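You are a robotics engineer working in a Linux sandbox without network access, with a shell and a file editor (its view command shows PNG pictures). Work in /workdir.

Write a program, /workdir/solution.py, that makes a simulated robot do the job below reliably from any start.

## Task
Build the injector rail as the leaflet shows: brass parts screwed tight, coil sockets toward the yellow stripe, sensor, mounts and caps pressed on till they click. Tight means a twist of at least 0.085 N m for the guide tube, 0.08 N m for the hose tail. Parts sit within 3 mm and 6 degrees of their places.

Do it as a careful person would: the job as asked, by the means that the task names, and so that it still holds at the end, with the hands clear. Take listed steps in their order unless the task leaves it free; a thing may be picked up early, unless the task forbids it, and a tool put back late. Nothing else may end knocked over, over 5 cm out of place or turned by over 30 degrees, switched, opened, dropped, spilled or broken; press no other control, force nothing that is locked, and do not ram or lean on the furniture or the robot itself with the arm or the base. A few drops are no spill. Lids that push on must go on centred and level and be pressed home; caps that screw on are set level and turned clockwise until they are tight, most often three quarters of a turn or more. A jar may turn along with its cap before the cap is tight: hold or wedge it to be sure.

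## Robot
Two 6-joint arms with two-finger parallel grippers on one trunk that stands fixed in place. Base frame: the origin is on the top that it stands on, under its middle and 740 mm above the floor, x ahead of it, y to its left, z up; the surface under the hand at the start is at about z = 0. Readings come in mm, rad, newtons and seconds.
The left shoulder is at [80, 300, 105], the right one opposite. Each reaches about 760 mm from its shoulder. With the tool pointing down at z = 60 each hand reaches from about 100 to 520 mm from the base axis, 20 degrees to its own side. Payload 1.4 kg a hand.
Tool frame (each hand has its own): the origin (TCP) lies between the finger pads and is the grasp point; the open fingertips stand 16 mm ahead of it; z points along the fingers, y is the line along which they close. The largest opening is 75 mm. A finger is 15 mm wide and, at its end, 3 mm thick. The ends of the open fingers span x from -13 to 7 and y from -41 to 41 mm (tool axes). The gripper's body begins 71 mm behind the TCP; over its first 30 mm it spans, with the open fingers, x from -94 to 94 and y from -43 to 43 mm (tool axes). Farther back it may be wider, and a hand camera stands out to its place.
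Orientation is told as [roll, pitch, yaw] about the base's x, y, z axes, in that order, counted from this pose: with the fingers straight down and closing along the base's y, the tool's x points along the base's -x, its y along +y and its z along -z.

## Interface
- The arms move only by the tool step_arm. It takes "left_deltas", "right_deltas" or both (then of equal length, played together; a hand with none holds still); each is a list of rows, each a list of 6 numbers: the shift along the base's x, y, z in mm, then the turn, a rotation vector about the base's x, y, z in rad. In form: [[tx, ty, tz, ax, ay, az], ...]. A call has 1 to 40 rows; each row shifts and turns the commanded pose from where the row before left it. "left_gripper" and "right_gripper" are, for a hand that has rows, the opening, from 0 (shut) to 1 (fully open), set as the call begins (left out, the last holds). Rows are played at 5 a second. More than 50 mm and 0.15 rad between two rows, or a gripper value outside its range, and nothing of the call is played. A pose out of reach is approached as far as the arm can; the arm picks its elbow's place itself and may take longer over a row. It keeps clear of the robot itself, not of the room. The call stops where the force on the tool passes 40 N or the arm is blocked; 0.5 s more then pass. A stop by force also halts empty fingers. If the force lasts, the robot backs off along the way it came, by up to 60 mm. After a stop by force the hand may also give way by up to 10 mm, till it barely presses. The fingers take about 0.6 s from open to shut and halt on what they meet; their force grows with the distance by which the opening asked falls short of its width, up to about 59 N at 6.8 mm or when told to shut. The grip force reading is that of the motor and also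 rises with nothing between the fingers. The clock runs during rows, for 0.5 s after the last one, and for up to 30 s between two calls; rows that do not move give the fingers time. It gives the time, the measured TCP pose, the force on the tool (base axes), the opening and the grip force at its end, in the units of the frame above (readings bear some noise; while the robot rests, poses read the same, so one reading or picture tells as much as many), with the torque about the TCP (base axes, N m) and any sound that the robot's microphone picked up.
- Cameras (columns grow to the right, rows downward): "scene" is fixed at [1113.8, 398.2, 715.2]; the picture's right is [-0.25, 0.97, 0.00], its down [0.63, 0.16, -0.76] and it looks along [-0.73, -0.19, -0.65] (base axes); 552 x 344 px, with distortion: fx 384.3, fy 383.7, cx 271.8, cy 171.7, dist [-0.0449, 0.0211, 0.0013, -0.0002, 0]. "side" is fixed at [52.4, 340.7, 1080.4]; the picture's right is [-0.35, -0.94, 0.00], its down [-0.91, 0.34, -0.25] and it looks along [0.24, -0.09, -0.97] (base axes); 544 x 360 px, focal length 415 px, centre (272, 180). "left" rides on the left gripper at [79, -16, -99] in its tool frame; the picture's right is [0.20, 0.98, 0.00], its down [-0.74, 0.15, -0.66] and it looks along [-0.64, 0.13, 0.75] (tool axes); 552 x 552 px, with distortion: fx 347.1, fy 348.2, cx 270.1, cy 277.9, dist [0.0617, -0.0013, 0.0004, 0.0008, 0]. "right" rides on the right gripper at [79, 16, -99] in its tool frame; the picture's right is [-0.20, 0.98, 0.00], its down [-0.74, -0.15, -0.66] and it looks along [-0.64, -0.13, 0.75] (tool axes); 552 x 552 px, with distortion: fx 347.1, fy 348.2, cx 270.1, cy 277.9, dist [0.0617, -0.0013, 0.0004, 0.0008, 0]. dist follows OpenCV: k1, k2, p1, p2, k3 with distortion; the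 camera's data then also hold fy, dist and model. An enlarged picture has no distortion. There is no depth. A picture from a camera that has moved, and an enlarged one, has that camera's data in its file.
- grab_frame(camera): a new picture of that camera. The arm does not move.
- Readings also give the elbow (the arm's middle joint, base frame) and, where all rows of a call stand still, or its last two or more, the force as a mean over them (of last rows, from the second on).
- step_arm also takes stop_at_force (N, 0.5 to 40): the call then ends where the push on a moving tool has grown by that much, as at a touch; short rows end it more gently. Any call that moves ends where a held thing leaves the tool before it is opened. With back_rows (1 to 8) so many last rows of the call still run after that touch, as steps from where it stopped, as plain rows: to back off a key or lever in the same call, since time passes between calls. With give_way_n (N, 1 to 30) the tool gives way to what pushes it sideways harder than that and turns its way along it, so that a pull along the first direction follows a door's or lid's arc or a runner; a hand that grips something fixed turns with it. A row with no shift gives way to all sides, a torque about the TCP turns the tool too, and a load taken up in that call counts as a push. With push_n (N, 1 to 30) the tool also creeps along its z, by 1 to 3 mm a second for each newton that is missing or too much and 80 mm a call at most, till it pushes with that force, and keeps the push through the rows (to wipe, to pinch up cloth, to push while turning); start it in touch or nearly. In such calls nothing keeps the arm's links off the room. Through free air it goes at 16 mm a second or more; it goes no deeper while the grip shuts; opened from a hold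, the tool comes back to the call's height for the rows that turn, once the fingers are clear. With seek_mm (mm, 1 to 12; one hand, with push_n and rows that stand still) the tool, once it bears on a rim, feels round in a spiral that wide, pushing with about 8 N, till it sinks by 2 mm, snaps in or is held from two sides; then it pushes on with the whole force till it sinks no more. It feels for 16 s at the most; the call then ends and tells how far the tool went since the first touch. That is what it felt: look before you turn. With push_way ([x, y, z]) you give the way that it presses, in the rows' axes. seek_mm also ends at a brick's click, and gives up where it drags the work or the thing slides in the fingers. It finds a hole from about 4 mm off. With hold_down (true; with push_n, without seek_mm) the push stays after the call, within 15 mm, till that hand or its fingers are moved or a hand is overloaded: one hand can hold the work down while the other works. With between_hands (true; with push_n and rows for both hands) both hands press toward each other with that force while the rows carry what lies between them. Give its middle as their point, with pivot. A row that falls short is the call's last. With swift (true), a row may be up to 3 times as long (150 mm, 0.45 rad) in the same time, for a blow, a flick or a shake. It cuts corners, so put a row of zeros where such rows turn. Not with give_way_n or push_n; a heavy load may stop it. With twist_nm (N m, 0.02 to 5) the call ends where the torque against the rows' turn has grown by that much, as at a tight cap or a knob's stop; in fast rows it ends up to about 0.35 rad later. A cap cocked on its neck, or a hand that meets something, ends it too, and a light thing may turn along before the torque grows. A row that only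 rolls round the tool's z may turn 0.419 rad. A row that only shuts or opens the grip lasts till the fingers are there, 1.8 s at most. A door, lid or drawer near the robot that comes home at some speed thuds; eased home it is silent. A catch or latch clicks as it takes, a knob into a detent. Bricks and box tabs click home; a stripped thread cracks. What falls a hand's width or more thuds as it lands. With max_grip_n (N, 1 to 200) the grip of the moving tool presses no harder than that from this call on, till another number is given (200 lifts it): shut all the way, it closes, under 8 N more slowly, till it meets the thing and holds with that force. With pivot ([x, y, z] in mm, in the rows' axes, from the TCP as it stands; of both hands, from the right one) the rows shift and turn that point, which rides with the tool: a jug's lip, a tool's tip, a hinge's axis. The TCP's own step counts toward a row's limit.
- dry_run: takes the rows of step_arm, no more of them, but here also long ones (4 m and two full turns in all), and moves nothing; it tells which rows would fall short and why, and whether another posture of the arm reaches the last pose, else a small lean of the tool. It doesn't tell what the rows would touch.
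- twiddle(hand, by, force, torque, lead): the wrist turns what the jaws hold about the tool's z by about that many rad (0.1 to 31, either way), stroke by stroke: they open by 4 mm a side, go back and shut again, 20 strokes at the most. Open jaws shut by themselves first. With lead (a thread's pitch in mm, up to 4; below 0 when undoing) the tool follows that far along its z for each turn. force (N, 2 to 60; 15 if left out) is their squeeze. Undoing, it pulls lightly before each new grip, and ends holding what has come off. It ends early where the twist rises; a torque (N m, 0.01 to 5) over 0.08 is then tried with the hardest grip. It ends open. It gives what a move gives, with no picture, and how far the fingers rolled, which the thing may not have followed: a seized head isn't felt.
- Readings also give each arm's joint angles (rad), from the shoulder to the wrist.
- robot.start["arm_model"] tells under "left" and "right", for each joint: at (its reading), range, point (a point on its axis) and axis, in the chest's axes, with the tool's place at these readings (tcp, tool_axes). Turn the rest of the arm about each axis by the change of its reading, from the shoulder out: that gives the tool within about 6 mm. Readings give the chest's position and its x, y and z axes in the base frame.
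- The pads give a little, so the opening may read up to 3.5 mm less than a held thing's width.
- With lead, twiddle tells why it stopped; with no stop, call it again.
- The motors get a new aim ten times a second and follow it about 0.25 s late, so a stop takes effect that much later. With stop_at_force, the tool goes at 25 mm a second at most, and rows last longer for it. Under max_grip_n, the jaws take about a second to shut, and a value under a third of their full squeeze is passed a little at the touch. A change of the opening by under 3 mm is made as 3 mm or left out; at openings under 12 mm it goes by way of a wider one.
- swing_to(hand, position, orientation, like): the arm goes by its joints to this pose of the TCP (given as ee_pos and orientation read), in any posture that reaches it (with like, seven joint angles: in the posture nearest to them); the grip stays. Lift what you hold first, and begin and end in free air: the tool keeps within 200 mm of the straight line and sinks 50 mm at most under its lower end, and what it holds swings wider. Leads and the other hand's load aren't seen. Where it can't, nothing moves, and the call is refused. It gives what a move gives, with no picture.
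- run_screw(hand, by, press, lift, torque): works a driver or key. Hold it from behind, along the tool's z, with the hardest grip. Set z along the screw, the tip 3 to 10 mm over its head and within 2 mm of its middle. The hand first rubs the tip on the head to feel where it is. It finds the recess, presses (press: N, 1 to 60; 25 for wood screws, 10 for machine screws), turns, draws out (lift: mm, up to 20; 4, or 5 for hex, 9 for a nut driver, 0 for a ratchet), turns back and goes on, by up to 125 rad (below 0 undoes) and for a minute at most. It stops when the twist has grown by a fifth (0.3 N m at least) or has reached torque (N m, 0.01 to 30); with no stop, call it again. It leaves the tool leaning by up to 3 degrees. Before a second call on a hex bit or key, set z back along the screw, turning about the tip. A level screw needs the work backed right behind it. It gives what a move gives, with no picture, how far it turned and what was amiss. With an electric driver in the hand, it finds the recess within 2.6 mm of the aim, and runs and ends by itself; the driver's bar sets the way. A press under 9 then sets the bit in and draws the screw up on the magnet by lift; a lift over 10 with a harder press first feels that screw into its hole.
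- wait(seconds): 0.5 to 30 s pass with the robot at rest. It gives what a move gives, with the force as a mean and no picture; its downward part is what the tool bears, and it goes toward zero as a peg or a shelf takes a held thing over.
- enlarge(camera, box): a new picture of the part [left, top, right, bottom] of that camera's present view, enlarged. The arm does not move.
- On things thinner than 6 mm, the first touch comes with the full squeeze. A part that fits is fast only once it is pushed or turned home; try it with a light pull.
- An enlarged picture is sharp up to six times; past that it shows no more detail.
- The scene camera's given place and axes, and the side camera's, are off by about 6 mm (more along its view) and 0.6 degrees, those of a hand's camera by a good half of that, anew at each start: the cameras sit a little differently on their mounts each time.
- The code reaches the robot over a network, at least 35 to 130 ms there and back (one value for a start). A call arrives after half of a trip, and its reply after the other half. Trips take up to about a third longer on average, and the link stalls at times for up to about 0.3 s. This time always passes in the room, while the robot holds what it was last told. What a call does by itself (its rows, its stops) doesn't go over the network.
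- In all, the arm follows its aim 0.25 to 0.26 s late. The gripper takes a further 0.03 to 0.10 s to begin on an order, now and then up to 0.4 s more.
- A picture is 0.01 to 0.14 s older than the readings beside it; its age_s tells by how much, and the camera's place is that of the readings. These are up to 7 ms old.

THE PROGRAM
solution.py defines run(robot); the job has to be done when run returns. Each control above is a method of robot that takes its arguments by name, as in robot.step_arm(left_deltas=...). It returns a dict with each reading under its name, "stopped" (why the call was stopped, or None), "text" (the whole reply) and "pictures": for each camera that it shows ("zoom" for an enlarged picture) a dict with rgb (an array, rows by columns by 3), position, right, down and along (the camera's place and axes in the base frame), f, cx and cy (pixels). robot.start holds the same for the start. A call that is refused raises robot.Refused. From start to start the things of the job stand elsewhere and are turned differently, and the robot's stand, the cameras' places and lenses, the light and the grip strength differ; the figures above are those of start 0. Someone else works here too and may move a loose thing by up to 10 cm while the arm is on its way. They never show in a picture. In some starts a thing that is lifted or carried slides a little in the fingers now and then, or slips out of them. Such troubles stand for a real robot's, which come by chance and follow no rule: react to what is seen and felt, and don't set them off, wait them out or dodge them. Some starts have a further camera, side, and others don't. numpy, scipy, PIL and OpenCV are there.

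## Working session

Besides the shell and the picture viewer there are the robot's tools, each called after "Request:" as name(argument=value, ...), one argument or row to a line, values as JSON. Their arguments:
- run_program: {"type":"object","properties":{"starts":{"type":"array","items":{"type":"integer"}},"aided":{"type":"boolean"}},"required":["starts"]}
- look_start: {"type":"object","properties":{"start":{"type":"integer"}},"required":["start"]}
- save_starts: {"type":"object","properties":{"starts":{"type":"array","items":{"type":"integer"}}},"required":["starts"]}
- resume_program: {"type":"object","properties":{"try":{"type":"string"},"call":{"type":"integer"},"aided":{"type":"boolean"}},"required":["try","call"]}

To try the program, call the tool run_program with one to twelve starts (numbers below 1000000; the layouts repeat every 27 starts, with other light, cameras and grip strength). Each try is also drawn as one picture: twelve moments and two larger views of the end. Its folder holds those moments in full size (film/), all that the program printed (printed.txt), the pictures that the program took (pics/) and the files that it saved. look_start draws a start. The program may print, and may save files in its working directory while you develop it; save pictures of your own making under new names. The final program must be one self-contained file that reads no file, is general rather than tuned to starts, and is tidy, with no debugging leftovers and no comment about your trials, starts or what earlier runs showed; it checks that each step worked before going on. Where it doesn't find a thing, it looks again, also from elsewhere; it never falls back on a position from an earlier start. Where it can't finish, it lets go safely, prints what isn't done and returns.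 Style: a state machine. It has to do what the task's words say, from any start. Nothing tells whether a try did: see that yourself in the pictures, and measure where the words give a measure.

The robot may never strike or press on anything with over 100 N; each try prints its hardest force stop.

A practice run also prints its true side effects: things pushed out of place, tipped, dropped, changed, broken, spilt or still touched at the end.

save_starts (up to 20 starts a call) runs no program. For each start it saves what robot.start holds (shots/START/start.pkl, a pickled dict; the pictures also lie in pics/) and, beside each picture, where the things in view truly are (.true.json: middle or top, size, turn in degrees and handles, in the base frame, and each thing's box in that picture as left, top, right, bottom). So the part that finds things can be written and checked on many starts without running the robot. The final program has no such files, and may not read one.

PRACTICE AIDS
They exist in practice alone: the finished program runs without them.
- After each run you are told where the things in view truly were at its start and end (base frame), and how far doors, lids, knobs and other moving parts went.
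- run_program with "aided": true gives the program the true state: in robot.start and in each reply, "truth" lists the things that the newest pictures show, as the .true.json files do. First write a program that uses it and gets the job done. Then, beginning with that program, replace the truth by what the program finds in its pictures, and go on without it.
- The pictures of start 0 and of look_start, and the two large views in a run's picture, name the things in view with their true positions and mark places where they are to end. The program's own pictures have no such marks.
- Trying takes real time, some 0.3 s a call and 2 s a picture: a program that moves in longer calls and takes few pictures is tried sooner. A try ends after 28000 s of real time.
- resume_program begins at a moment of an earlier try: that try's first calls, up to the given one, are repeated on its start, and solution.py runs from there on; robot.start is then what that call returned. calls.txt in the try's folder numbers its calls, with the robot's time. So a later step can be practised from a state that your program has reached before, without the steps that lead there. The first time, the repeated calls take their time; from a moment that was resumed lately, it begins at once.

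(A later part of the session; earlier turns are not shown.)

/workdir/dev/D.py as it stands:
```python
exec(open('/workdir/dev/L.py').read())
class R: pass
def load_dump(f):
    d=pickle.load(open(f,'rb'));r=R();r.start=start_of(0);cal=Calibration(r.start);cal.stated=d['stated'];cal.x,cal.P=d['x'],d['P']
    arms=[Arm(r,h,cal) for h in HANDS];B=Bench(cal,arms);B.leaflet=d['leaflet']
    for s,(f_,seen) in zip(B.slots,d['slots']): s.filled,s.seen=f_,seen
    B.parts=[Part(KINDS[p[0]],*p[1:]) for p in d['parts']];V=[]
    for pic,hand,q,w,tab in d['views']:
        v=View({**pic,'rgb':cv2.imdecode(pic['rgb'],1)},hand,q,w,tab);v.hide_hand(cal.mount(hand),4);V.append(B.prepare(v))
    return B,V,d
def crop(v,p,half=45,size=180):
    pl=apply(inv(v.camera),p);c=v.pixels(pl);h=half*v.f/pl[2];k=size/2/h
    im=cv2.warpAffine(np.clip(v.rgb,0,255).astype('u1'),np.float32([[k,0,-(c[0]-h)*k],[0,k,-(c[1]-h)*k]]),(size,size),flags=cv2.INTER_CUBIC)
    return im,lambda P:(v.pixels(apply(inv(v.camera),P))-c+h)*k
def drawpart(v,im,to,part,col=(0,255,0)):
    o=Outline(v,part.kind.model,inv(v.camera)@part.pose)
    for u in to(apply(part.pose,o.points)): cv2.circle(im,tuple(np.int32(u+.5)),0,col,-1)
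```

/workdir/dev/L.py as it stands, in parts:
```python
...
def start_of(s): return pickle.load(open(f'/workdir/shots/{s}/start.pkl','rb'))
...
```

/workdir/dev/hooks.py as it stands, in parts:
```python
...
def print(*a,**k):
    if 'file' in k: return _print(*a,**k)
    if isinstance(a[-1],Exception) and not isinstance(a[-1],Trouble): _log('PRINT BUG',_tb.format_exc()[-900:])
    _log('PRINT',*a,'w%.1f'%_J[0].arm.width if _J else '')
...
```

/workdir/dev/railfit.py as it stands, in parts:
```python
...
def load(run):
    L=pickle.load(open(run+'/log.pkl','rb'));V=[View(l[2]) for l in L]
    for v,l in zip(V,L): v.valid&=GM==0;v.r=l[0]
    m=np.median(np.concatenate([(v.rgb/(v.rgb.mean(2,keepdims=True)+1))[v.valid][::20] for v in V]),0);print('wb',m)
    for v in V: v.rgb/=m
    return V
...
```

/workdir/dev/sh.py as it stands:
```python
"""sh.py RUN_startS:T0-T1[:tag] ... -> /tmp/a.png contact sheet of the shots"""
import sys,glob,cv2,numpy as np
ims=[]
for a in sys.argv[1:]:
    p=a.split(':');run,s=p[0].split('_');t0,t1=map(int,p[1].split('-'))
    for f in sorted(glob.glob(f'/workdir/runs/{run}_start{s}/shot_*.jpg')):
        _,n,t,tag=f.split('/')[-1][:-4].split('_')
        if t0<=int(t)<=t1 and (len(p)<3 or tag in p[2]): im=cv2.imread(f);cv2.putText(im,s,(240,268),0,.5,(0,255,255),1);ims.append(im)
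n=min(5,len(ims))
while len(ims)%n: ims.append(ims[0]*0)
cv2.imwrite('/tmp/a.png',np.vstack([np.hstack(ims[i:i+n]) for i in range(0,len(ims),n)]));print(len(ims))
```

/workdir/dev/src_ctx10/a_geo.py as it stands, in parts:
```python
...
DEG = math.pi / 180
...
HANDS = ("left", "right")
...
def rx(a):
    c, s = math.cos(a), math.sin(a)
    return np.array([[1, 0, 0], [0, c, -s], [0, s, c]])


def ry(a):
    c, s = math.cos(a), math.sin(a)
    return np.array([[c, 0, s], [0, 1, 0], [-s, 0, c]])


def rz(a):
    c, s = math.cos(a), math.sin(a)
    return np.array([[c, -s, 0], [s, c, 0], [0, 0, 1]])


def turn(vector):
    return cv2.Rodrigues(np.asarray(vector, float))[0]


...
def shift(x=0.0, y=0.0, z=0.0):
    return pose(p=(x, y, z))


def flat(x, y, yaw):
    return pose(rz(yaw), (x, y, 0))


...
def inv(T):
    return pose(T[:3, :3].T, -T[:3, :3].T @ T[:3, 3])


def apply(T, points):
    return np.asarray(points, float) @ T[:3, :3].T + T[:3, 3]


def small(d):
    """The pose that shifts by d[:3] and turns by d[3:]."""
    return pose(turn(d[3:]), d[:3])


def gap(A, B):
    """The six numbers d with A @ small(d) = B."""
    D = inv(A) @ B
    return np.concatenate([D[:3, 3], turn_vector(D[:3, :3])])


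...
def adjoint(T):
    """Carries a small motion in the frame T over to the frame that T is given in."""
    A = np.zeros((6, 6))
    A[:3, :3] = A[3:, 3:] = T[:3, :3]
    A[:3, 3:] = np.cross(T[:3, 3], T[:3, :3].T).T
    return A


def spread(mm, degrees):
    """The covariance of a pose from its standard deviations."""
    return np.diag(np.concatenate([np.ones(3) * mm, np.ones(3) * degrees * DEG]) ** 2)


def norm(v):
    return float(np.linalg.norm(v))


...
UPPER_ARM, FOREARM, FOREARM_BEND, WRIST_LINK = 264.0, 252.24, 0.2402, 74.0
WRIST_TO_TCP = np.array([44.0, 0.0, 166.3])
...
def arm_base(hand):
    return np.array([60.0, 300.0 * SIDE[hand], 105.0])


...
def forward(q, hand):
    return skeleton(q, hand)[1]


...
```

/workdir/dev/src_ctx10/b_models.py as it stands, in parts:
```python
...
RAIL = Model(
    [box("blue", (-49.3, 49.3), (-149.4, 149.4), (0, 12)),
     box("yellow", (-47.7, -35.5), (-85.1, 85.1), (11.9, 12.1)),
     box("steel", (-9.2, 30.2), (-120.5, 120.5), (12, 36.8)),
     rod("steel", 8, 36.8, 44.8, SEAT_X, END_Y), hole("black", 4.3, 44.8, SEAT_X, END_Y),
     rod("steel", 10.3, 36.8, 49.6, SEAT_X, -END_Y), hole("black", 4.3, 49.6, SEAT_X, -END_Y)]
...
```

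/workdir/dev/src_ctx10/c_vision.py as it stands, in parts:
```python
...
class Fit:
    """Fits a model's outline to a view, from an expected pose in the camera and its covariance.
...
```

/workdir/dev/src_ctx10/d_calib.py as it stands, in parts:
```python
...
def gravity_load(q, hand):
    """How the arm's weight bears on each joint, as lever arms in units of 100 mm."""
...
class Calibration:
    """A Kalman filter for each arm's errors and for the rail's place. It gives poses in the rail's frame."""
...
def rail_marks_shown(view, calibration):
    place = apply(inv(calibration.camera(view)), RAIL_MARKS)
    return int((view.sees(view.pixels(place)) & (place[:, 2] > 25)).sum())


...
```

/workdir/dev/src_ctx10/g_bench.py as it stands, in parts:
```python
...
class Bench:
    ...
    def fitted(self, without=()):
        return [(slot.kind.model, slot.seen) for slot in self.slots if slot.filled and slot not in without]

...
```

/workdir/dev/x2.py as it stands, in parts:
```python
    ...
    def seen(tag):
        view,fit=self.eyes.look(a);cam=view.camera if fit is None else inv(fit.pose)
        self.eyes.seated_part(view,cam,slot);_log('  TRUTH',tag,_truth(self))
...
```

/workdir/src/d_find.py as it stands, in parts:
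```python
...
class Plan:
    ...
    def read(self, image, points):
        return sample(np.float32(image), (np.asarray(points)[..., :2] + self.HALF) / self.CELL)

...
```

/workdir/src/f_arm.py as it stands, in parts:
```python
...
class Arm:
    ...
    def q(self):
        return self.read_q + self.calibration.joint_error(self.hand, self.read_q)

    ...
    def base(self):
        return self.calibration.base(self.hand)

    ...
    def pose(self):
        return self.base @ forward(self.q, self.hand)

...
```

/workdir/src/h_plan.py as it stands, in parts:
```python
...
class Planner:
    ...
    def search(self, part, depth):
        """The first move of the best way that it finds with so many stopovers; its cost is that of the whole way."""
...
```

```bash
cd /workdir && python - <<'E'
exec(open('/workdir/dev/D.py').read())
f=glob.glob('/workdir/shots/3/pics/*scene*.true.json')[0];d=json.load(open(f));L=d if isinstance(d,list) else d.get('things',d)
for t in L:
    if not any(k in t['name'] for k in('plunger','coil','guide')): print({k:v for k,v in t.items() if k not in('box',)})
cal=Calibration(start_of(0))
for r in('036_start3','036_start30','029_start84'):
  for f in sorted(glob.glob(f'runs/{r}/d_*update*.pkl'))[:16]:
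    d=pickle.load(open(f,'rb'));cal.x=d['x'];cal.stated=d['stated']
    S=[apply(cal.base(h),arm_base(h)) for h in HANDS]
    print(f[5:],cal.x[-3:]*[1,1,57.3],[round(norm((s-[31,-346,0])[:2])) for s in S],cal.x[21:27]/DEG,cal.x[37:40])
E
```

```text
036_start3/d_0062_update17.pkl [422.41 -30.21  83.2 ] [787, 756] [0. 0. 0. 0. 0. 0.] [0. 0. 0.]
036_start3/d_0075_update1.pkl [422.41 -30.21  83.2 ] [787, 756] [0. 0. 0. 0. 0. 0.] [0. 0. 0.]
036_start3/d_0080_update1.pkl [422.41 -30.21  83.2 ] [787, 756] [0. 0. 0. 0. 0. 0.] [0. 0. 0.]
036_start3/d_0142_update15.pkl [432.26 -20.94  84.59] [787, 774] [ 1.7  -0.15  0.13 -3.77  0.14  2.04] [-2.15 -0.88  0.85]
036_start3/d_0153_update1.pkl [432.26 -20.94  84.59] [787, 774] [ 1.7  -0.15  0.13 -3.77  0.14  2.04] [-2.15 -0.88  0.85]
036_start3/d_0210_update1.pkl [432.26 -20.94  84.59] [787, 774] [ 1.7  -0.15  0.13 -3.77  0.14  2.04] [-2.15 -0.88  0.85]
036_start3/d_0246_update6.pkl [432.26 -20.94  84.59] [787, 774] [ 1.7  -0.15  0.13 -3.77  0.14  2.04] [-2.15 -0.88  0.85]
036_start3/d_0263_update1.pkl [432.26 -20.94  84.59] [787, 774] [ 1.7  -0.15  0.13 -3.77  0.14  2.04] [-2.15 -0.88  0.85]
036_start3/d_0286_update1.pkl [432.26 -20.94  84.59] [787, 774] [ 1.7  -0.15  0.13 -3.77  0.14  2.04] [-2.15 -0.88  0.85]
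036_start3/d_0363_update1.pkl [432.52 -20.63  84.65] [787, 774] [ 1.66 -0.14  0.13 -3.94  0.14  2.09] [-2.11 -0.86  1.85]
036_start3/d_0405_update1.pkl [432.52 -20.63  84.65] [787, 774] [ 1.66 -0.14  0.13 -3.94  0.14  2.09] [-2.11 -0.86  1.85]
036_start3/d_0409_update1.pkl [432.56 -20.58  84.66] [787, 774] [ 1.66 -0.15  0.06 -3.92  0.13  2.1 ] [-2.08 -0.84  1.84]
036_start3/d_0413_update1.pkl [432.54 -20.58  84.66] [787, 774] [ 1.67 -0.13  0.09 -3.92  0.13  2.07] [-2.09 -0.86  1.91]
036_start3/d_0417_update1.pkl [432.54 -20.58  84.66] [787, 774] [ 1.67 -0.13  0.09 -3.92  0.13  2.07] [-2.09 -0.86  1.91]
036_start3/d_0456_update1.pkl [432.54 -20.58  84.66] [787, 774] [ 1.67 -0.13  0.09 -3.92  0.13  2.07] [-2.09 -0.86  1.91]
036_start30/d_0060_update17.pkl [420.58 -29.7   83.19] [785, 754] [0. 0. 0. 0. 0. 0.] [0. 0. 0.]
036_start30/d_0074_update1.pkl [420.58 -29.7   83.19] [785, 754] [0. 0. 0. 0. 0. 0.] [0. 0. 0.]
036_start30/d_0080_update1.pkl [420.58 -29.7   83.19] [785, 754] [0. 0. 0. 0. 0. 0.] [0. 0. 0.]
036_start30/d_0143_update15.pkl [431.46 -20.18  84.73] [785, 773] [ 1.71  0.13  0.15 -3.83  0.14  2.33] [-2.39 -0.25  2.01]
036_start30/d_0158_update1.pkl [431.46 -20.18  84.73] [785, 773] [ 1.71  0.13  0.15 -3.83  0.14  2.33] [-2.39 -0.25  2.01]
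036_start30/d_0212_update1.pkl [431.46 -20.18  84.73] [785, 773] [ 1.71  0.13  0.15 -3.83  0.14  2.33] [-2.39 -0.25  2.01]
036_start30/d_0246_update1.pkl [431.46 -20.18  84.73] [785, 773] [ 1.71  0.13  0.15 -3.83  0.14  2.33] [-2.39 -0.25  2.01]
036_start30/d_0251_update1.pkl [431.46 -20.18  84.73] [785, 773] [ 1.71  0.13  0.15 -3.83  0.14  2.33] [-2.39 -0.25  2.01]
036_start30/d_0276_update1.pkl [431.46 -20.18  84.73] [785, 773] [ 1.71  0.13  0.15 -3.83  0.14  2.33] [-2.39 -0.25  2.01]
036_start30/d_0313_update1.pkl [431.46 -20.18  84.73] [785, 773] [ 1.71  0.13  0.15 -3.83  0.14  2.33] [-2.39 -0.25  2.01]
036_start30/d_0321_update1.pkl [431.46 -20.18  84.73] [785, 773] [ 1.71  0.13  0.15 -3.83  0.14  2.33] [-2.39 -0.25  2.01]
036_start30/d_0375_update1.pkl [431.46 -20.18  84.73] [785, 773] [ 1.71  0.13  0.15 -3.83  0.14  2.33] [-2.39 -0.25  2.01]
036_start30/d_0420_update1.pkl [431.46 -20.18  84.73] [785, 773] [ 1.71  0.13  0.15 -3.83  0.14  2.33] [-2.39 -0.25  2.01]
036_start30/d_0491_update1.pkl [431.46 -20.18  84.73] [785, 773] [ 1.71  0.13  0.15 -3.83  0.14  2.33] [-2.39 -0.25  2.01]
036_start30/d_0543_update1.pkl [431.01 -19.87  84.79] [784, 773] [ 1.77  0.12  0.15 -3.83  0.14  2.33] [-2.55 -0.32  2.  ]
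036_start30/d_0575_update1.pkl [431.01 -19.87  84.79] [784, 773] [ 1.77  0.12  0.15 -3.83  0.14  2.33] [-2.55 -0.32  2.  ]
029_start84/d_0055_update17.pkl [424.97 -27.41  83.48] [787, 760] [0. 0. 0. 0. 0. 0.] [0. 0. 0.]
029_start84/d_0072_update1.pkl [425.13 -27.78  83.37] [788, 759] [0. 0. 0. 0. 0. 0.] [0. 0. 0.]
029_start84/d_0152_update1.pkl [424.77 -26.99  83.48] [787, 760] [0. 0. 0. 0. 0. 0.] [0. 0. 0.]
029_start84/d_0213_update15.pkl [433.1  -20.53  84.63] [787, 774] [ 1.49  0.    0.1  -4.02  0.15  2.2 ] [-1.99  0.58  2.52]
029_start84/d_0223_update1.pkl [433.1  -20.53  84.63] [787, 774] [ 1.49  0.    0.1  -4.02  0.15  2.2 ] [-1.99  0.58  2.52]
029_start84/d_0255_update1.pkl [432.92 -20.83  84.6 ] [787, 773] [ 1.45 -0.05  0.21 -3.93  0.16  2.22] [-1.98  0.69  2.06]
029_start84/d_0287_update1.pkl [432.86 -20.86  84.59] [787, 773] [ 1.46 -0.11  0.24 -3.9   0.17  2.22] [-1.98  0.66  1.9 ]
029_start84/d_0308_update1.pkl [432.86 -20.86  84.59] [787, 773] [ 1.46 -0.11  0.24 -3.9   0.17  2.22] [-1.98  0.66  1.9 ]
029_start84/d_0320_update1.pkl [432.86 -20.86  84.59] [787, 773] [ 1.46 -0.11  0.24 -3.9   0.17  2.22] [-1.98  0.66  1.9 ]
029_start84/d_0326_update1.pkl [432.86 -20.86  84.59] [787, 773] [ 1.46 -0.11  0.24 -3.9   0.17  2.22] [-1.98  0.66  1.9 ]
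029_start84/d_0339_update1.pkl [432.86 -20.86  84.59] [787, 773] [ 1.46 -0.11  0.24 -3.9   0.17  2.22] [-1.98  0.66  1.9 ]
029_start84/d_0353_update1.pkl [432.86 -20.86  84.59] [787, 773] [ 1.46 -0.11  0.24 -3.9   0.17  2.22] [-1.98  0.66  1.9 ]
029_start84/d_0360_update1.pkl [432.86 -20.86  84.59] [787, 773] [ 1.46 -0.11  0.24 -3.9   0.17  2.22] [-1.98  0.66  1.9 ]
029_start84/d_0365_update1.pkl [432.86 -20.86  84.59] [787, 773] [ 1.46 -0.11  0.24 -3.9   0.17  2.22] [-1.98  0.66  1.9 ]
029_start84/d_0370_update1.pkl [432.86 -20.86  84.59] [787, 773] [ 1.46 -0.11  0.24 -3.9   0.17  2.22] [-1.98  0.66  1.9 ]
029_start84/d_0377_update1.pkl [432.86 -20.86  84.59] [787, 773] [ 1.46 -0.11  0.24 -3.9   0.17  2.22] [-1.98  0.66  1.9 ]
```

```bash
cd /workdir && ls -t dev | head -40 | tr '\n' ' '; sed -n 110,192p src/d_calib.py | grep -n -A32 "def sight_rail"; grep -n -A16 "^def absorb" src/c_vision.py; grep -n -A52 "^class Fit" src/c_vision.py
```

```text
far5.py nudge.py L.py lean1.py exp_straight.py rej3.py rej2.py hooks.py exp_press.py resume.py resume.txt stiff.py clicks.py far4.py plan1.py src_ctx10 rec2.py far3.py leaf4.py leaf3.py far2.py far1.py rec1.py hold3.py hold2.py hold1.py res1.py res2.py rej.py st4.py benches.pkl audit.py top.py st3.py src_C short.py sol_C.py sol_B.py rp.py src_A 44:def sight_rail(view, calibration, others=()):
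45-    """Fits the rail in a view and learns from it. others lists (model, pose in the camera)."""
46-    T, J, S = calibration.expect(view)
47-    doubt, scale = pixel_doubt(view, T, S, RAIL_MARKS), view.f / max(norm(T[:3, 3]), 120)
48-    rough = doubt > 3.5 * scale
49-    if rail_marks_shown(view, calibration) < (8 if rough else 3):
50-        return None
51-    first = align_rail(view, T, min(3 * doubt, 70)) if rough else T
52-    fit, least = Fit(view, RAIL, T, S, 10 * scale if rough else 2.5 * doubt + 2, others, first), 0.45
53-    if fit.support < least and not rough:
54-        A = adjoint(inv(T))
55-        wide = Fit(view, RAIL, T, S + A @ spread(4, 1) @ A.T, 11 * scale, others)
56-        if norm((inv(wide.pose) - inv(fit.pose))[:3, 3]) < 2.5:
57-            least = 0.35
58-        elif wide.support > 0.55:
59-            fit = wide
60-    if fit.support < least or fit.surprise > 6 or fit.length < 60:
61-        return None
62-    calibration.absorb(J, fit)
63-    return fit
64-
65-
66-def rail_marks_shown(view, calibration):
67-    place = apply(inv(calibration.camera(view)), RAIL_MARKS)
68-    return int((view.sees(view.pixels(place)) & (place[:, 2] > 25)).sum())
69-
70-
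71-def find_rail(views, calibration):
72-    """Finds the rail in the views and calibrates on it."""
73-    calibration.reset((0, 0, 0))
74-    for guess in rail_guesses(views, calibration)[:8]:
75-        calibration.reset(guess)
76-        ordered = sorted(views, key=lambda view: -rail_marks_shown(view, calibration))
226:def absorb(P, J, fit):
227-    """A Kalman step for a state with covariance P, on which the fitted pose depends by J."""
228-    S, H, C = fit.covariance, fit.information, P @ J.T
229-    P = P - C @ H @ np.linalg.solve(np.eye(6) + S @ H, C.T)
230-    return C @ np.linalg.solve(S, fit.step), (P + P.T) / 2
231-
232-
187:class Fit:
188-    """Fits a model's outline to a view, from an expected pose in the camera and its covariance.
189-
190-    pose: the fitted pose; step: from the expected pose to it; information: what the edges tell of it;
191-    support: the share of the outline that was found; length: how much outline there was to find.
192-    """
193-
194-    def __init__(self, view, model, expected, covariance, reach, others=(), first=None):
195-        prior = np.zeros((7, 7))
196-        prior[:6, :6], prior[6, 6] = np.linalg.inv(covariance), 1 / 0.25 ** 2
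197-        self.pose, self.support, self.length = expected if first is None else first, 0.0, 0.0
198-        x, data = np.append(gap(expected, self.pose), 0), np.zeros((7, 7))
199-        fine = max(2.0, 0.5 * view.f / norm(expected[:3, 3]))
200-        reaches = [reach * 0.62 ** k for k in range(12) if reach * 0.62 ** k > fine] + [fine, fine]
201-        for reach in reaches:
202-            outline = Outline(view, model, self.pose, others)
203-            found, strength = outline.search(self.pose, reach)
204-            if np.count_nonzero(strength) < 5:
205-                self.support = 0.0
206-                break
207-            noise, points, normals = max(0.7, reach / 3), outline.points, outline.normals
208-            for _ in range(3):
209-                place = apply(self.pose, points)
210-                miss = ((found - view.pixels(place)) * normals).sum(1) - x[6]
211-                g = np.column_stack([normals, -(normals * place[:, :2]).sum(1) / place[:, 2]])
212-                g = (g * view.f / place[:, 2:]) @ self.pose[:3, :3]
213-                J = np.column_stack([g, np.cross(points, g), np.ones(len(g))])
214-                weight = outline.weight * strength / (noise ** 2 + 2 * miss ** 2)
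215-                data = J.T @ (J * weight[:, None])
216-                d = np.linalg.solve(data + prior, J.T @ (weight * miss) - prior @ x)
217-                self.pose = self.pose @ small(d[:6])
218-                x = np.append(gap(expected, self.pose), x[6] + d[6])
219-            self.length = outline.weight.sum()
220-            self.support = (outline.weight * strength / (1 + (2 * miss / fine) ** 4)).sum() / self.length
221-        self.step, self.surprise = x[:6], math.sqrt(x[:6] @ prior[:6, :6] @ x[:6])
222-        self.information = data[:6, :6] - np.outer(data[:6, 6], data[6, :6]) / (data[6, 6] + prior[6, 6])
223-        self.covariance = covariance
224-
225-
226-def absorb(P, J, fit):
227-    """A Kalman step for a state with covariance P, on which the fitted pose depends by J."""
228-    S, H, C = fit.covariance, fit.information, P @ J.T
229-    P = P - C @ H @ np.linalg.solve(np.eye(6) + S @ H, C.T)
230-    return C @ np.linalg.solve(S, fit.step), (P + P.T) / 2
231-
232-
```

```bash
cd /workdir && ls shots/3 shots/3/pics; python - <<'E'
import json,glob
for f in glob.glob('/workdir/shots/3/pics/*.true.json'):
    d=json.load(open(f));print(f,type(d),[t['name'] for t in (d if isinstance(d,list) else d['things'])])
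E
ls runs | sed 's/_start/ /' | awk '{a[$1]=a[$1]" "$2} END{for(k in a) print k":"a[k]}' | sort
```

```text
shots/3:
pics
start.pkl

shots/3/pics:
000_left.json
000_left.png
000_left.true.json
000_right.json
000_right.png
000_right.true.json
000_scene.json
000_scene.png
000_scene.true.json
000_side.json
000_side.png
000_side.true.json
/workdir/shots/3/pics/000_side.true.json <class 'dict'> ['plunger', 'injector coil', 'plunger', 'injector coil', 'plunger', 'injector coil', 'plunger', 'injector coil', 'guide tube', 'coil cap', 'guide tube', 'coil cap', 'guide tube', 'coil cap', 'guide tube', 'coil cap']
/workdir/shots/3/pics/000_scene.true.json <class 'dict'> ['plunger', 'injector coil', 'plunger', 'injector coil', 'plunger', 'injector coil', 'plunger', 'injector coil', 'guide tube', 'coil cap', 'guide tube', 'coil cap', 'guide tube', 'coil cap', 'guide tube', 'coil cap']
/workdir/shots/3/pics/000_right.true.json <class 'dict'> ['plunger', 'injector coil', 'plunger', 'injector coil', 'plunger', 'injector coil', 'plunger', 'injector coil', 'guide tube', 'coil cap', 'guide tube', 'coil cap', 'guide tube', 'coil cap', 'guide tube', 'coil cap']
/workdir/shots/3/pics/000_left.true.json <class 'dict'> ['plunger', 'injector coil', 'plunger', 'injector coil', 'plunger', 'injector coil', 'plunger', 'injector coil', 'guide tube', 'coil cap', 'guide tube', 'coil cap', 'guide tube', 'coil cap', 'guide tube', 'coil cap']
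003: 2
004: 0
005: 0 1 5 6
006: 0 2 4
007: 0 1 10 11 2 3 4 5 6 7 8 9
008: 6
009: 0 6
010: 6
011: 0 11 8
012: 10 11 9
013: 0 10 11
014: 0 10 11
015: 10 11 7 9
016: 10 11 7 9
017: 12 13 14 15 16 17 18 19 20 21 22 23
018: 4
019: 0 1 10 11 12 13 14 5 6 7 8 9
020: 7
021: 15 16 17 18 19 20 21 22 23 24 25 26
022: 0 1 15 16 18 19 22 23 24 26 6 8
023: 29 32 33 34 35 36 37 38 39 46 47 48
025: 30 38 40 41 42 43 44 45 49 65
026: 38 41 42 45 49 65
027: 3
028: 4
029: 81 82 83 84 85 86 87 88 89 90 91 92
030: 13 3 4 7
031: 3 30 7 84
032: 3
033: 3
034: 84
035: 84
036: 3 30
```

```bash
cd /workdir && cat > dev/cal1.py <<'E'
exec(open('/workdir/dev/D.py').read())
# collect rail sightings from dumps
out={}
for r in sys.argv[2:]:
    rows=[];seen=set()
    for f in sorted(glob.glob(f'runs/{r}/d_*update*.pkl')+glob.glob(f'runs/{r}/d_*seated.pkl')):
        B,V,d=load_dump(f);cal=B.calibration
        for v in V:
            key=(v.hand,*v.q.round(3))
            if key in seen or v.f>400 or rail_marks_shown(v,cal)<6: continue
            seen.add(key);T=inv(v.camera);A=adjoint(inv(T));oth=[(m,T@P) for m,P in B.fitted()]
            scale=v.f/max(norm(T[:3,3]),120)
            fit=Fit(v,RAIL,T,A@spread(5,1.5)@A.T,7*scale,oth)
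            if fit.support>.55 and fit.length>100:
                fit=Fit(v,RAIL,fit.pose,A@spread(15,4)@A.T,3*scale,oth)
                rows.append((v.hand,v.q,fit.pose,fit.information,fit.support,fit.length,f))
    out[r]=dict(rows=rows,x=cal.x,stated=cal.stated);print(r,len(rows),sum(x[0]=='right' for x in rows),flush=True)
pickle.dump(out,open(sys.argv[1],'wb'))
E
export OMP_NUM_THREADS=1 OPENBLAS_NUM_THREADS=1
(timeout 560 python dev/cal1.py /tmp/c1.pkl 029_start84 036_start3 029_start81 029_start82 029_start83 029_start85 &
timeout 560 python dev/cal1.py /tmp/c2.pkl 029_start86 029_start87 029_start88 029_start89 029_start90 029_start91 029_start92; wait)
```

```text
029_start86 56 0
029_start84 62 44
036_start3 27 15
029_start87 70 11
029_start81 59 9
029_start88 71 12
029_start82 54 0
029_start89 54 0
029_start83 96 17
029_start90 64 0
029_start85 69 0
029_start91 57 0
029_start92 61 0
```

```bash
cd /workdir && cat > dev/cal2.py <<'E'
exec(open('/workdir/dev/D.py').read())
from scipy.optimize import least_squares
DATA={**pickle.load(open('/tmp/c1.pkl','rb')),**pickle.load(open('/tmp/c2.pkl','rb'))}
BL=dict(j=np.array([1.5,1.5,1.5,2.5,2.5,3])*DEG,J=np.array([6.]*6)*DEG,cam=np.array([2.5]*3+[.4*DEG]*3),sag=np.array([.15,.15,.4,.4])*DEG,SAG=np.array([1.5]*4)*DEG,base=np.array([4,4,3,.5*DEG,.5*DEG]),
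  tool=np.array([5,5,5,3*DEG,3*DEG,3*DEG]),world=np.array([5,5,5,3*DEG,3*DEG,3*DEG]),plane=np.array([10,10,10,3*DEG,3*DEG,3*DEG]),link=np.array([8,8,8,8.]),gain=np.array([.03]*6),twist=np.array([2*DEG]*4))
def fk(q,hand,link,tw):
    T=shift(*arm_base(hand))@pose(rz(q[0]))@shift(20+link[0])@pose(ry(q[1]))@shift(z=UPPER_ARM+link[1])@pose(rz(tw[0])@rx(tw[1])@ry(q[2]-FOREARM_BEND))@shift(z=FOREARM+link[2])@pose(ry(FOREARM_BEND)@rz(tw[2])@rx(tw[3])@ry(q[3]))@shift(z=WRIST_LINK+link[3])
    return T@pose(rx(-q[4])@rz(-q[5]))@shift(*WRIST_TO_TCP)
def tool(p,hand,q):
    qq=q+p.get('j',0)+p.get('J',0)+p.get('gain',0)*(q-[0,.5,1.4,1.,0,0])
    s=p.get('sag',np.zeros(4))+p.get('SAG',0)
    qq=qq+np.concatenate([[0],s,[0]])*gravity_load(q,hand)
    T=fk(qq,hand,p.get('link',np.zeros(4)),p.get('twist',np.zeros(4))) if 'link' in p or 'twist' in p else forward(qq,hand)
    if 'tool' in p: T=T@small(p['tool'])
    if 'world' in p: T=pose(turn(p['world'][3:])@T[:3,:3],T[:3,3]+p['world'][:3])
    if 'plane' in p: R=rz(q[0]);T=pose(turn(R@p['plane'][3:])@T[:3,:3],T[:3,3]+R@p['plane'][:3])
    if 'base' in p: T=shift(*arm_base(hand))@small([*p['base'],0])@shift(*-arm_base(hand))@T
    return T
def fitmodel(names,run,hands=HANDS,stand=None,show=False):
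    runs=run.split('+');rows=[(r[0],r[1],r[2],r[3],DATA[k]['stated'][r[0]]) for k in runs for r in DATA[k]['rows'] if r[0] in hands];D=DATA[runs[0]]
    hands=sorted({r[0] for r in rows});sig=np.concatenate([BL[n] for n in names]);n=len(sig);W=[]
    for h,q,T,H,_ in rows:
        A=adjoint(inv(T));C=np.linalg.inv(H+np.linalg.inv(A@spread(15,4)@A.T)*.1)+A@spread(.5,.2)@A.T;W.append(np.linalg.cholesky(np.linalg.inv(C)).T)
    def split(x):
        P={}
        for i,h in enumerate(hands):
            y=x[i*n:(i+1)*n]*sig;P[h]={};k=0
            for m in names: P[h][m]=y[k:k+len(BL[m])];k+=len(BL[m])
        return P,(D['x'][-3:]+x[-3:]*[20,20,.1] if stand is None else stand+x[-3:]*[1,1,.002])
    def res(x):
        P,s=split(x);S=flat(*s)
        return np.concatenate([w@gap(T,inv(tool(P[h],h,q)@st@small(P[h]['cam']))@S) for (h,q,T,H,st),w in zip(rows,W)]+[x])
    o=least_squares(res,np.zeros(n*len(hands)+3),loss='soft_l1',f_scale=2,max_nfev=12);P,s=split(o.x);r=res(o.x);m=len(rows)*6
    print('%-14s %-34s cost %.0f rms %.2f prior %.0f'%(run[-14:],' '.join(names),2*o.cost,np.sqrt((r[:m]**2).mean()),(r[m:]**2).sum()),'stand',s*[1,1,57.3],flush=True)
    if show:
        for h in hands: print('    ',h,*['%s%s'%(k,(v/np.where(BL[k]<.2,DEG,1)).round(1)) for k,v in P[h].items() if k!='cam'])
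    return P,s,rows,r[:m].reshape(-1,6)
if __name__=='__main__':
  for run in sys.argv[1:]:
    for names in ('j cam sag base','J cam sag','J cam SAG','J cam sag plane','J cam sag world','J cam sag tool','J cam sag link','J cam sag gain','J cam sag twist'):
        fitmodel(names.split(),run,show=True)
E
export OMP_NUM_THREADS=1 OPENBLAS_NUM_THREADS=1
(timeout 560 python dev/cal2.py 029_start84 >/tmp/o1 & timeout 560 python dev/cal2.py 029_start83 >/tmp/o2; wait); cat /tmp/o1 /tmp/o2 | tr -s ' '
```

```text
029_start84 j cam sag base cost 403 rms 1.14 prior 33 stand [431.59 -19.37 84.69]
 left j[ 1.1 0.1 0.1 0.8 1.6 -1.1] sag[0.2 0.2 0.3 0.7] base[ 1.8 -1.4 -1.4 -0.3 -1.2]
 right j[ 1.7 -0.2 0.2 -3.8 0.1 2.1] sag[ 0.1 -0.1 0.5 0.5] base[-1.8 1.4 1.1 -0.4 -0.5]
029_start84 J cam sag cost 556 rms 1.40 prior 15 stand [432.08 -19.08 85.05]
 left J[ 1. -0.4 -0.8 0.9 2.1 -0.8] sag[0.1 0.3 0.4 0. ]
 right J[ 2.1 -0.6 -0.2 -3.7 -0.3 2.2] sag[0.1 0. 0.4 0.3]
029_start84 J cam SAG cost 548 rms 1.40 prior 9 stand [432.1 -19.27 85.04]
 left J[ 1. -0.3 -1.5 1. 2.1 -0.8] SAG[0.1 0.5 0.3 0. ]
 right J[ 2.1 -0.7 -0.2 -3.7 -0.2 2.2] SAG[0.1 0. 0.4 0.3]
029_start84 J cam sag plane cost 493 rms 1.29 prior 15 stand [432.25 -19.63 84.97]
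 left J[ 1. -1. 0. 0.7 1.4 -1.4] sag[ 0.1 0.2 0.4 -0.3] plane[ 2.5 1.7 -1.1 0.7 0.2 0.7]
 right J[ 1.9 -0.7 0.1 -4. 0.2 2.3] sag[0.1 0. 0.3 0.3] plane[-0.2 0. -0.1 -0.5 0.2 -0.1]
029_start84 J cam sag world cost 461 rms 1.25 prior 15 stand [431.8 -18.13 85.04]
 left J[ 1.5 -0.7 0.2 1. 1.5 -1.1] sag[0.1 0.1 0.4 0.1] world[ 0.4 -2.2 -1. 0.4 -0.6 0.1]
 right J[ 1.9 -0.5 0.3 -3.8 0.2 1.9] sag[ 0.1 -0.1 0.4 0.3] world[-0.3 2. 0.2 -0.6 -0.5 0.4]
029_start84 J cam sag tool cost 551 rms 1.40 prior 9 stand [432.08 -19.1 85.05]
 left J[ 1. -0.3 -0.8 0.9 2.1 -0.3] sag[ 0.1 0.3 0.4 -0. ] tool[ 1.2 -2.3 -1. 0.1 0.1 0.7]
 right J[ 2.1 -0.6 -0.2 -3.7 -0.3 2. ] sag[0.1 0. 0.4 0.3] tool[-0.5 -1.3 -3. -0.2 0.4 -0.1]
029_start84 J cam sag link cost 536 rms 1.37 prior 13 stand [433.59 -19.92 84.91]
 left J[ 1.1 -1. 0.2 0.7 2.1 -1. ] sag[ 0.2 0.1 0.5 -0. ] link[ 1.8 0.4 1.7 -0.7]
 right J[ 1.9 -0.7 0.1 -3.7 -0.2 2.3] sag[ 0.1 -0. 0.3 0.3] link[ 0.3 0.4 0.8 -0.5]
029_start84 J cam sag gain cost 521 rms 1.36 prior 12 stand [433.03 -20.21 84.91]
 left J[ 0.7 -0.4 -0.8 1.3 2.1 -1. ] sag[0.2 0.1 0.2 0.1] gain[-0.3 -0.2 0.4 -0.3 -0.1 0.2]
 right J[ 1.9 -0.3 -0.3 -3.5 -0.2 2.3] sag[0.1 0. 0.3 0.1] gain[-0. 0.2 0.1 -0.2 -0.1 -0. ]
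029_start84 J cam sag twist cost 549 rms 1.39 prior 15 stand [431.84 -19.03 85.07]
 left J[ 0.9 -0.4 -0.7 0.9 1.9 -1. ] sag[0.1 0.2 0.5 0.1] twist[ 0. -0.1 0.1 -0.3]
 right J[ 2.2 -0.7 -0.2 -3.7 -0.2 2.2] sag[0.1 0. 0.4 0.3] twist[-0.1 0.1 -0. 0. ]
029_start83 j cam sag base cost 521 rms 0.99 prior 40 stand [294.19 370.79 6.36]
 left j[0.5 0.2 0.2 2. 1. 2.4] sag[ 0.1 -0. 0.7 1. ] base[ 0.9 -2.1 -1.5 -0. -0.6]
 right j[ 0.7 0.1 0.1 0.4 -0.9 5.3] sag[0.1 0.1 0.3 0.1] base[-0.8 2.1 -0.5 -0.6 -1.3]
029_start83 J cam sag cost 871 rms 1.37 prior 16 stand [292.87 374.73 7.01]
 left J[ 1. -0.2 0.8 1.5 0.8 2.6] sag[0. 0. 0.4 0.1]
 right J[ 1.3 1.6 -1.3 1.1 -1.8 5.9] sag[-0. 0. 0.2 0. ]
029_start83 J cam SAG cost 794 rms 1.29 prior 14 stand [292.52 375.27 7.01]
 left J[ 1.2 -0.1 0.2 1.8 0.8 2.4] SAG[0.1 0. 0.9 0.8]
 right J[ 1.3 2.2 -3.1 1. -1.8 5.9] SAG[-0.1 0.5 0.9 0.4]
029_start83 J cam sag plane cost 534 rms 1.02 prior 30 stand [292.63 375.29 6.94]
 left J[1.3 0.4 0.8 2.9 0.8 2.5] sag[ 0. -0.4 0.9 0.4] plane[ 2. -0.4 -1.7 -0.1 -1.1 -0.1]
 right J[ 0.6 0.5 -0.3 0.4 -0.6 5.2] sag[ 0.1 0.1 0.7 -0.2] plane[ 4.1 4.5 0.4 -1.7 -0.3 0.7]
029_start83 J cam sag world cost 534 rms 1.01 prior 27 stand [292.85 372.36 6.99]
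 left J[ 1.2 0.2 -0.1 2.5 0.9 2.5] sag[ 0. -0.1 0.6 1. ] world[ 0.4 -3. -1.8 0. -0.5 -0. ]
 right J[ 0.7 0.5 -0.3 0.4 -0.7 4.8] sag[ 0.1 0.1 0.6 -0. ] world[-0.3 2.9 -0.4 -0.6 -1.7 1. ]
029_start83 J cam sag tool cost 699 rms 1.20 prior 19 stand [293.05 375.17 6.95]
 left J[ 1.1 -0.1 0.3 1.7 0.8 1.6] sag[0. 0. 0.7 0.6] tool[-5.3 2.1 2.3 0.2 -0.1 -1. ]
 right J[ 1.3 2. -2.4 0.9 -1.8 5. ] sag[-0.1 0.2 1. 0.2] tool[-1.7 -1.1 1. -0.4 0.1 -0.8]
029_start83 J cam sag link cost 823 rms 1.33 prior 17 stand [292.01 376.8 7.45]
 left J[1.5 0.3 0.5 1.4 0.8 2.6] sag[-0. 0. 0.4 0. ] link[-0.4 0.2 -1.8 0.1]
 right J[ 1.3 1. -0.1 0.7 -1.6 6.4] sag[0. 0. 0.1 0. ] link[ 5.6 0.8 0.7 -3.2]
029_start83 J cam sag gain cost 822 rms 1.33 prior 15 stand [292.01 375.21 7.02]
 left J[1.3 0.3 0.7 1.4 0.8 2.3] sag[-0.1 0.1 0.7 0. ] gain[-0. 0.1 -0.5 0.1 -0.3 0. ]
 right J[ 1.2 1.4 -1.6 1.3 -1.8 5.9] sag[0. 0. 0.1 0. ] gain[ 0.1 -0.4 -0.1 -0.8 -0.2 0.1]
029_start83 J cam sag twist cost 676 rms 1.17 prior 26 stand [292.98 374.96 6.95]
 left J[ 1.3 -0.1 0.4 1.7 1.2 2.6] sag[0. 0.1 0.6 0.3] twist[-0.1 -0.1 -0.2 0.3]
 right J[ 1.2 1.7 -2.4 0.9 -1.4 5.7] sag[-0.1 0.3 0.8 0.1] twist[ 0.4 0.2 -0.7 0.4]
```

```bash
cd /workdir && cat > dev/cal3.py <<'E'
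exec(open('/workdir/dev/D.py').read())
import re
from scipy.optimize import least_squares
for run in sys.argv[1:]:
    s=int(run.split('start')[1])%27
    d=json.load(open(glob.glob(f'/workdir/shots/{s}/pics/*scene*.true.json')[0]));TR=[(t['name'],np.array(t['centre'][:2])) for t in d['things']]
    x=pickle.load(open(sorted(glob.glob(f'runs/{run}/d_*.pkl'))[-1],'rb'))['x'];S=flat(*x[-3:]);pairs={}
    for l in open(f'runs/{run}/log.txt'):
        m=re.search(r'loose (plunger|coil|cap) upright \[(.*?)\] sup (\S+) upright d\[(.*?)\]',l)
        if m:
            p=np.array(m[2].split(),float)+np.array(m[4].split(),float);b=apply(S,p)[:2]
            i=min(range(len(TR)),key=lambda i:norm(TR[i][1]-b)+999*(not TR[i][0].endswith(m[1])))
            if norm(TR[i][1]-b)<32 and (i not in pairs or norm(pairs[i]-p)<6): pairs[i]=p
    f=lambda s:np.concatenate([apply(flat(*s),p)[:2]-TR[i][1] for i,p in pairs.items()])
    o=least_squares(f,x[-3:],loss='soft_l1');print(run,'est',x[-3:]*[1,1,57.3],'true',o.x*[1,1,57.3],'swing',x[[0,21]]/DEG,len(pairs),'res',np.abs(f(o.x)).max().round(1))
    if len(sys.argv)<3:
        for (i,p),r in zip(pairs.items(),f(o.x).reshape(-1,2)): print(TR[i],p,r)
E
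python dev/cal3.py 029_start84; python dev/cal3.py 029_start8{1,2,3,5,6,7,8,9} 022_start{0,1,15,16,18,19}
```

```text
029_start84 est [432.21 -20.85  84.54] true [425.29 -30.62  82.93] swing [1.12 1.4 ] 11 res 10.0
('plunger', array([ 490., -128.])) [-87.2 -80.7  12.9] [4.63 0.9 ]
('plunger', array([ 557., -221.])) [-174.  -152.4   13.6] [-1.91 -1.07]
('plunger', array([ 304., -142.])) [-124.2  106.6   11.2] [0.2  1.27]
('plunger', array([769., -39.])) [  43.3 -335.7   15.3] [-5.23  9.98]
('injector coil', array([420., 165.])) [191.4  29.9  10.5] [-0.79 -1.99]
('injector coil', array([230.,  99.])) [101.2 206.9  11. ] [ 2.44 -3.69]
('injector coil', array([174., 228.])) [225.5 286.6   9.1] [-5.34  0.48]
('coil cap', array([ 396., -129.])) [-101.2   13.7    6.3] [ 3.22 -0.36]
('coil cap', array([301.,  75.])) [ 92.7 136.5   6. ] [0.25 3.2 ]
('coil cap', array([714., -43.])) [  22.2 -286.9    8. ] [-1.26 -0.94]
('coil cap', array([687., 147.])) [ 208.7 -241.2    4.8] [ 3.37 -0.23]
029_start81 est [308.79 142.9   -2.33] true [314.26 141.39  -4.16] swing [1.8  2.31] 12 res 10.7
029_start82 est [379.1  342.96  -6.49] true [373.11 347.01  -6.2 ] swing [0.23 0.  ] 12 res 7.2
029_start83 est [295.75 370.37   6.11] true [304.37 370.52   5.49] swing [0.27 0.51] 10 res 4.5
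029_start85 est [324.93 415.82  -0.66] true [314.23 419.41   0.02] swing [-1.46  0.  ] 11 res 7.9
029_start86 est [316.26 427.51   2.77] true [314.16 430.86   3.47] swing [-0.08  0.  ] 12 res 7.8
029_start87 est [363.33 230.46  -1.04] true [363.88 226.49  -1.71] swing [0.79 1.24] 12 res 8.7
029_start88 est [337.84 166.05  -2.75] true [339.07 158.54  -4.32] swing [1.41 2.43] 12 res 9.9
029_start89 est [327.4  204.52   0.44] true [323.13 207.38   0.96] swing [-0.42  0.  ] 12 res 9.1
022_start0 est [303.34 140.24  -3.12] true [312.69 131.97   0.36] swing [0.6 0. ] 2 res 0.4
022_start1 est [380.78 346.32  -5.79] true [372.41 352.31  -7.5 ] swing [0.78 0.46] 3 res 2.9
022_start15 est [359.7  335.45  -1.55] true [355.22 337.8   -2.48] swing [-0.99  0.  ] 2 res 2.6
022_start16 est [336.9  247.98   4.15] true [337.44 248.01   3.65] swing [-0.24 -0.68] 1 res 0.0
022_start18 est [326.18 294.95   4.49] true [312.12 301.73   7.51] swing [-1.66 -1.11] 1 res 0.0
022_start19 est [367.09 352.81  -1.28] true [358.78 354.86  -3.56] swing [-0.46  0.  ] 1 res 0.0
```

```bash
cd /workdir && python dev/sh.py 036_3:175-290:loose 036_30:220-300:loose
```

```text
15
```

View /tmp/a.png

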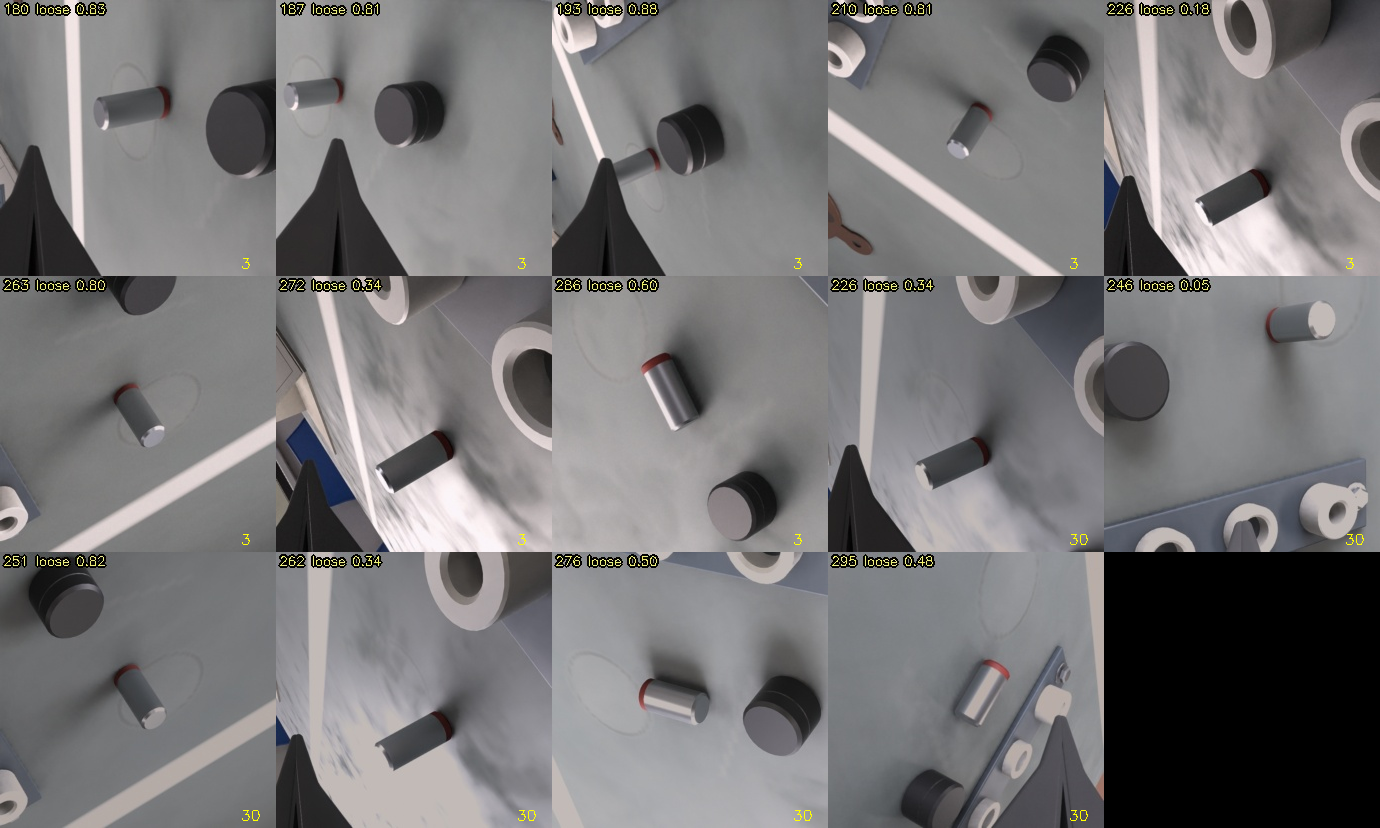

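```bash
cd /workdir && cat dev/exp_straight.py; for r in 032_start3 033_start3 034_start84 035_start84 031_start3 031_start84; do echo $r $(ls runs/$r/*.pkl | wc -l) $(ls runs/$r | grep -v '^d_\|^shot' | tr '\n' ' '); done; tail -30 runs/034_start84/log.txt | cut -c1-200
```

```text
def _multi(B,v):
    T,J,S=B.calibration.expect(v);A=adjoint(inv(T));sc=v.f/max(norm(T[:3,3]),120)
    G=[T@shift(x,y,0) for x in range(-12,13,3) for y in range(-12,13,3)];G=sorted(G,key=lambda G:-agreement(v,RAIL,G,[(m,G@P) for m,P in B.fitted()]))[:3]
    return max((Fit(v,RAIL,T,S+A@spread(4,1)@A.T,4*sc,[(m,g@P) for m,P in B.fitted()],g) for g in G),key=lambda f:f.support)
def _press(self):
    B=self.bench
    for arm,sw in((self.arms[1],38),(self.arms[0],-30)):
        self.use(arm);_log(arm.hand,self.calibration.x[self.calibration.span(arm.hand)]*np.array([57.3]*6+[1]*3+[57.3]*7+[1]*3+[57.3]*2))
        for a,e,p in[(35,65,62),(42,50,70),(47,40,75),(52,30,80),(55,23,84),(47,40,75),(35,65,62),(45,30,86),(60,30,72)]:
            q=np.array([sw,a,e,p,0,0])*DEG
            if not self.eyes.try_travel(arm,q,0): continue
            v=self.eyes.view(arm,arm.picture());fit=_multi(B,v);tool=B.calibration.tool(v.hand,v.q);true=inv(fit.pose)@inv(B.calibration.mount(v.hand));b=inv(B.calibration.base(v.hand))
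            R=rz(v.q[0]);d=((b@true)-(b@tool))[:3,3]@R;w=turn_vector((b@true)[:3,:3]@(b@tool)[:3,:3].T)@R;r=arm.reading
            _log(v.q*57.3,np.array(r[arm.hand+'_joint angles'])*57.3,r['chest position'],r['chest axes'][0],'sup %.2f'%fit.support,d,w*57.3)
    self.slot.effort=99
Job.press=_press
032_start3 10 calls.txt film film.png log.txt pics printed.txt solution.py
033_start3 2 calls.txt film film.png log.txt pics printed.txt solution.py
034_start84 5 calls.txt film film.png log.txt pics printed.txt solution.py
035_start84 1 calls.txt film film.png log.txt pics printed.txt solution.py
031_start3 51 calls.txt film film.png log.txt pics printed.txt solution.py
031_start84 48 calls.txt film film.png log.txt pics printed.txt solution.py
 462.7   look REJ sup 0.21 len 125 sur 2.9
 463.7   slide off [-1.  -4.1  5.9]
 465.1 PRINT Trouble: something is in the way under the hand w29.4
 465.1 PUT_BACK #6 
 465.1 BACK_OFF #6 
 466.6   slide off [  1.1   8.  -19.9]
 468.0   slide off [ 0.9  1.7 -7. ]
 468.8   slide off [2.3 1.  3.8]
 468.8   settle 4.6
 468.8 CHECK #9 sensor -104
 468.8   look REJ sup 0.38 len 54 sur 2.7
 468.8   seated sensor NONE sup 0.05 len 74
 472.6   look ok sup 0.70 len 195 sur 4.4
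 472.6   look ok sup 0.74 len 194 sur 4.2
 472.6   seated sensor p[-0.3 -0.4 -0.5] ax[-1.4  0.1 57.3] yaw -0.3 sup 0.88 len 60
 472.6 PRESS #13 
 479.1   settle 1.9
 479.1   look ok sup 0.56 len 82 sur 1.2
 481.5   slide off [ 0.3 -1.5  4. ]
 483.1   settle 1.1
 484.5   #22 step_arm {'push_n': 4} F [5.4 2.7 4.7] M [ 3. -4. -1.] w 0.0 tcp [525.5 -43.2  87. ] | 
 486.7   bear 10 F [-7.3 -0.5  8.1] moved [-2.6  0.9 -2.2] w0.0  
 488.6   bear 16 F [-8.4  0.6 13.4] moved [-3.4 -1.6 -3.4] w0.0  
 490.2   #25 step_arm {} F [-1.9 -1.3 20.7] M [ 10. -20.   2.] w 0.0 tcp [521.5 -46.3  81.6] | heard: snap
 490.2   bear 21 F [-2.3 -0.2 20.7] moved [-5.  -0.8 -5.4] w0.0  CLICK
 494.0   bear 0 F [-4.7  1.1 -1.8] moved [-2.4 -0.8 -0.8] w0.0  CLICK
 496.4   settle 2.0
 496.4 CHECK #28 sensor -104
 496.4   look ok sup 0.59 len 79 sur 2.3
 496.4   seated sensor p[-0.5  0.3 -0.9] ax[ 0.2 -0.  57.3] yaw 0.8 sup 0.81 len 72
```

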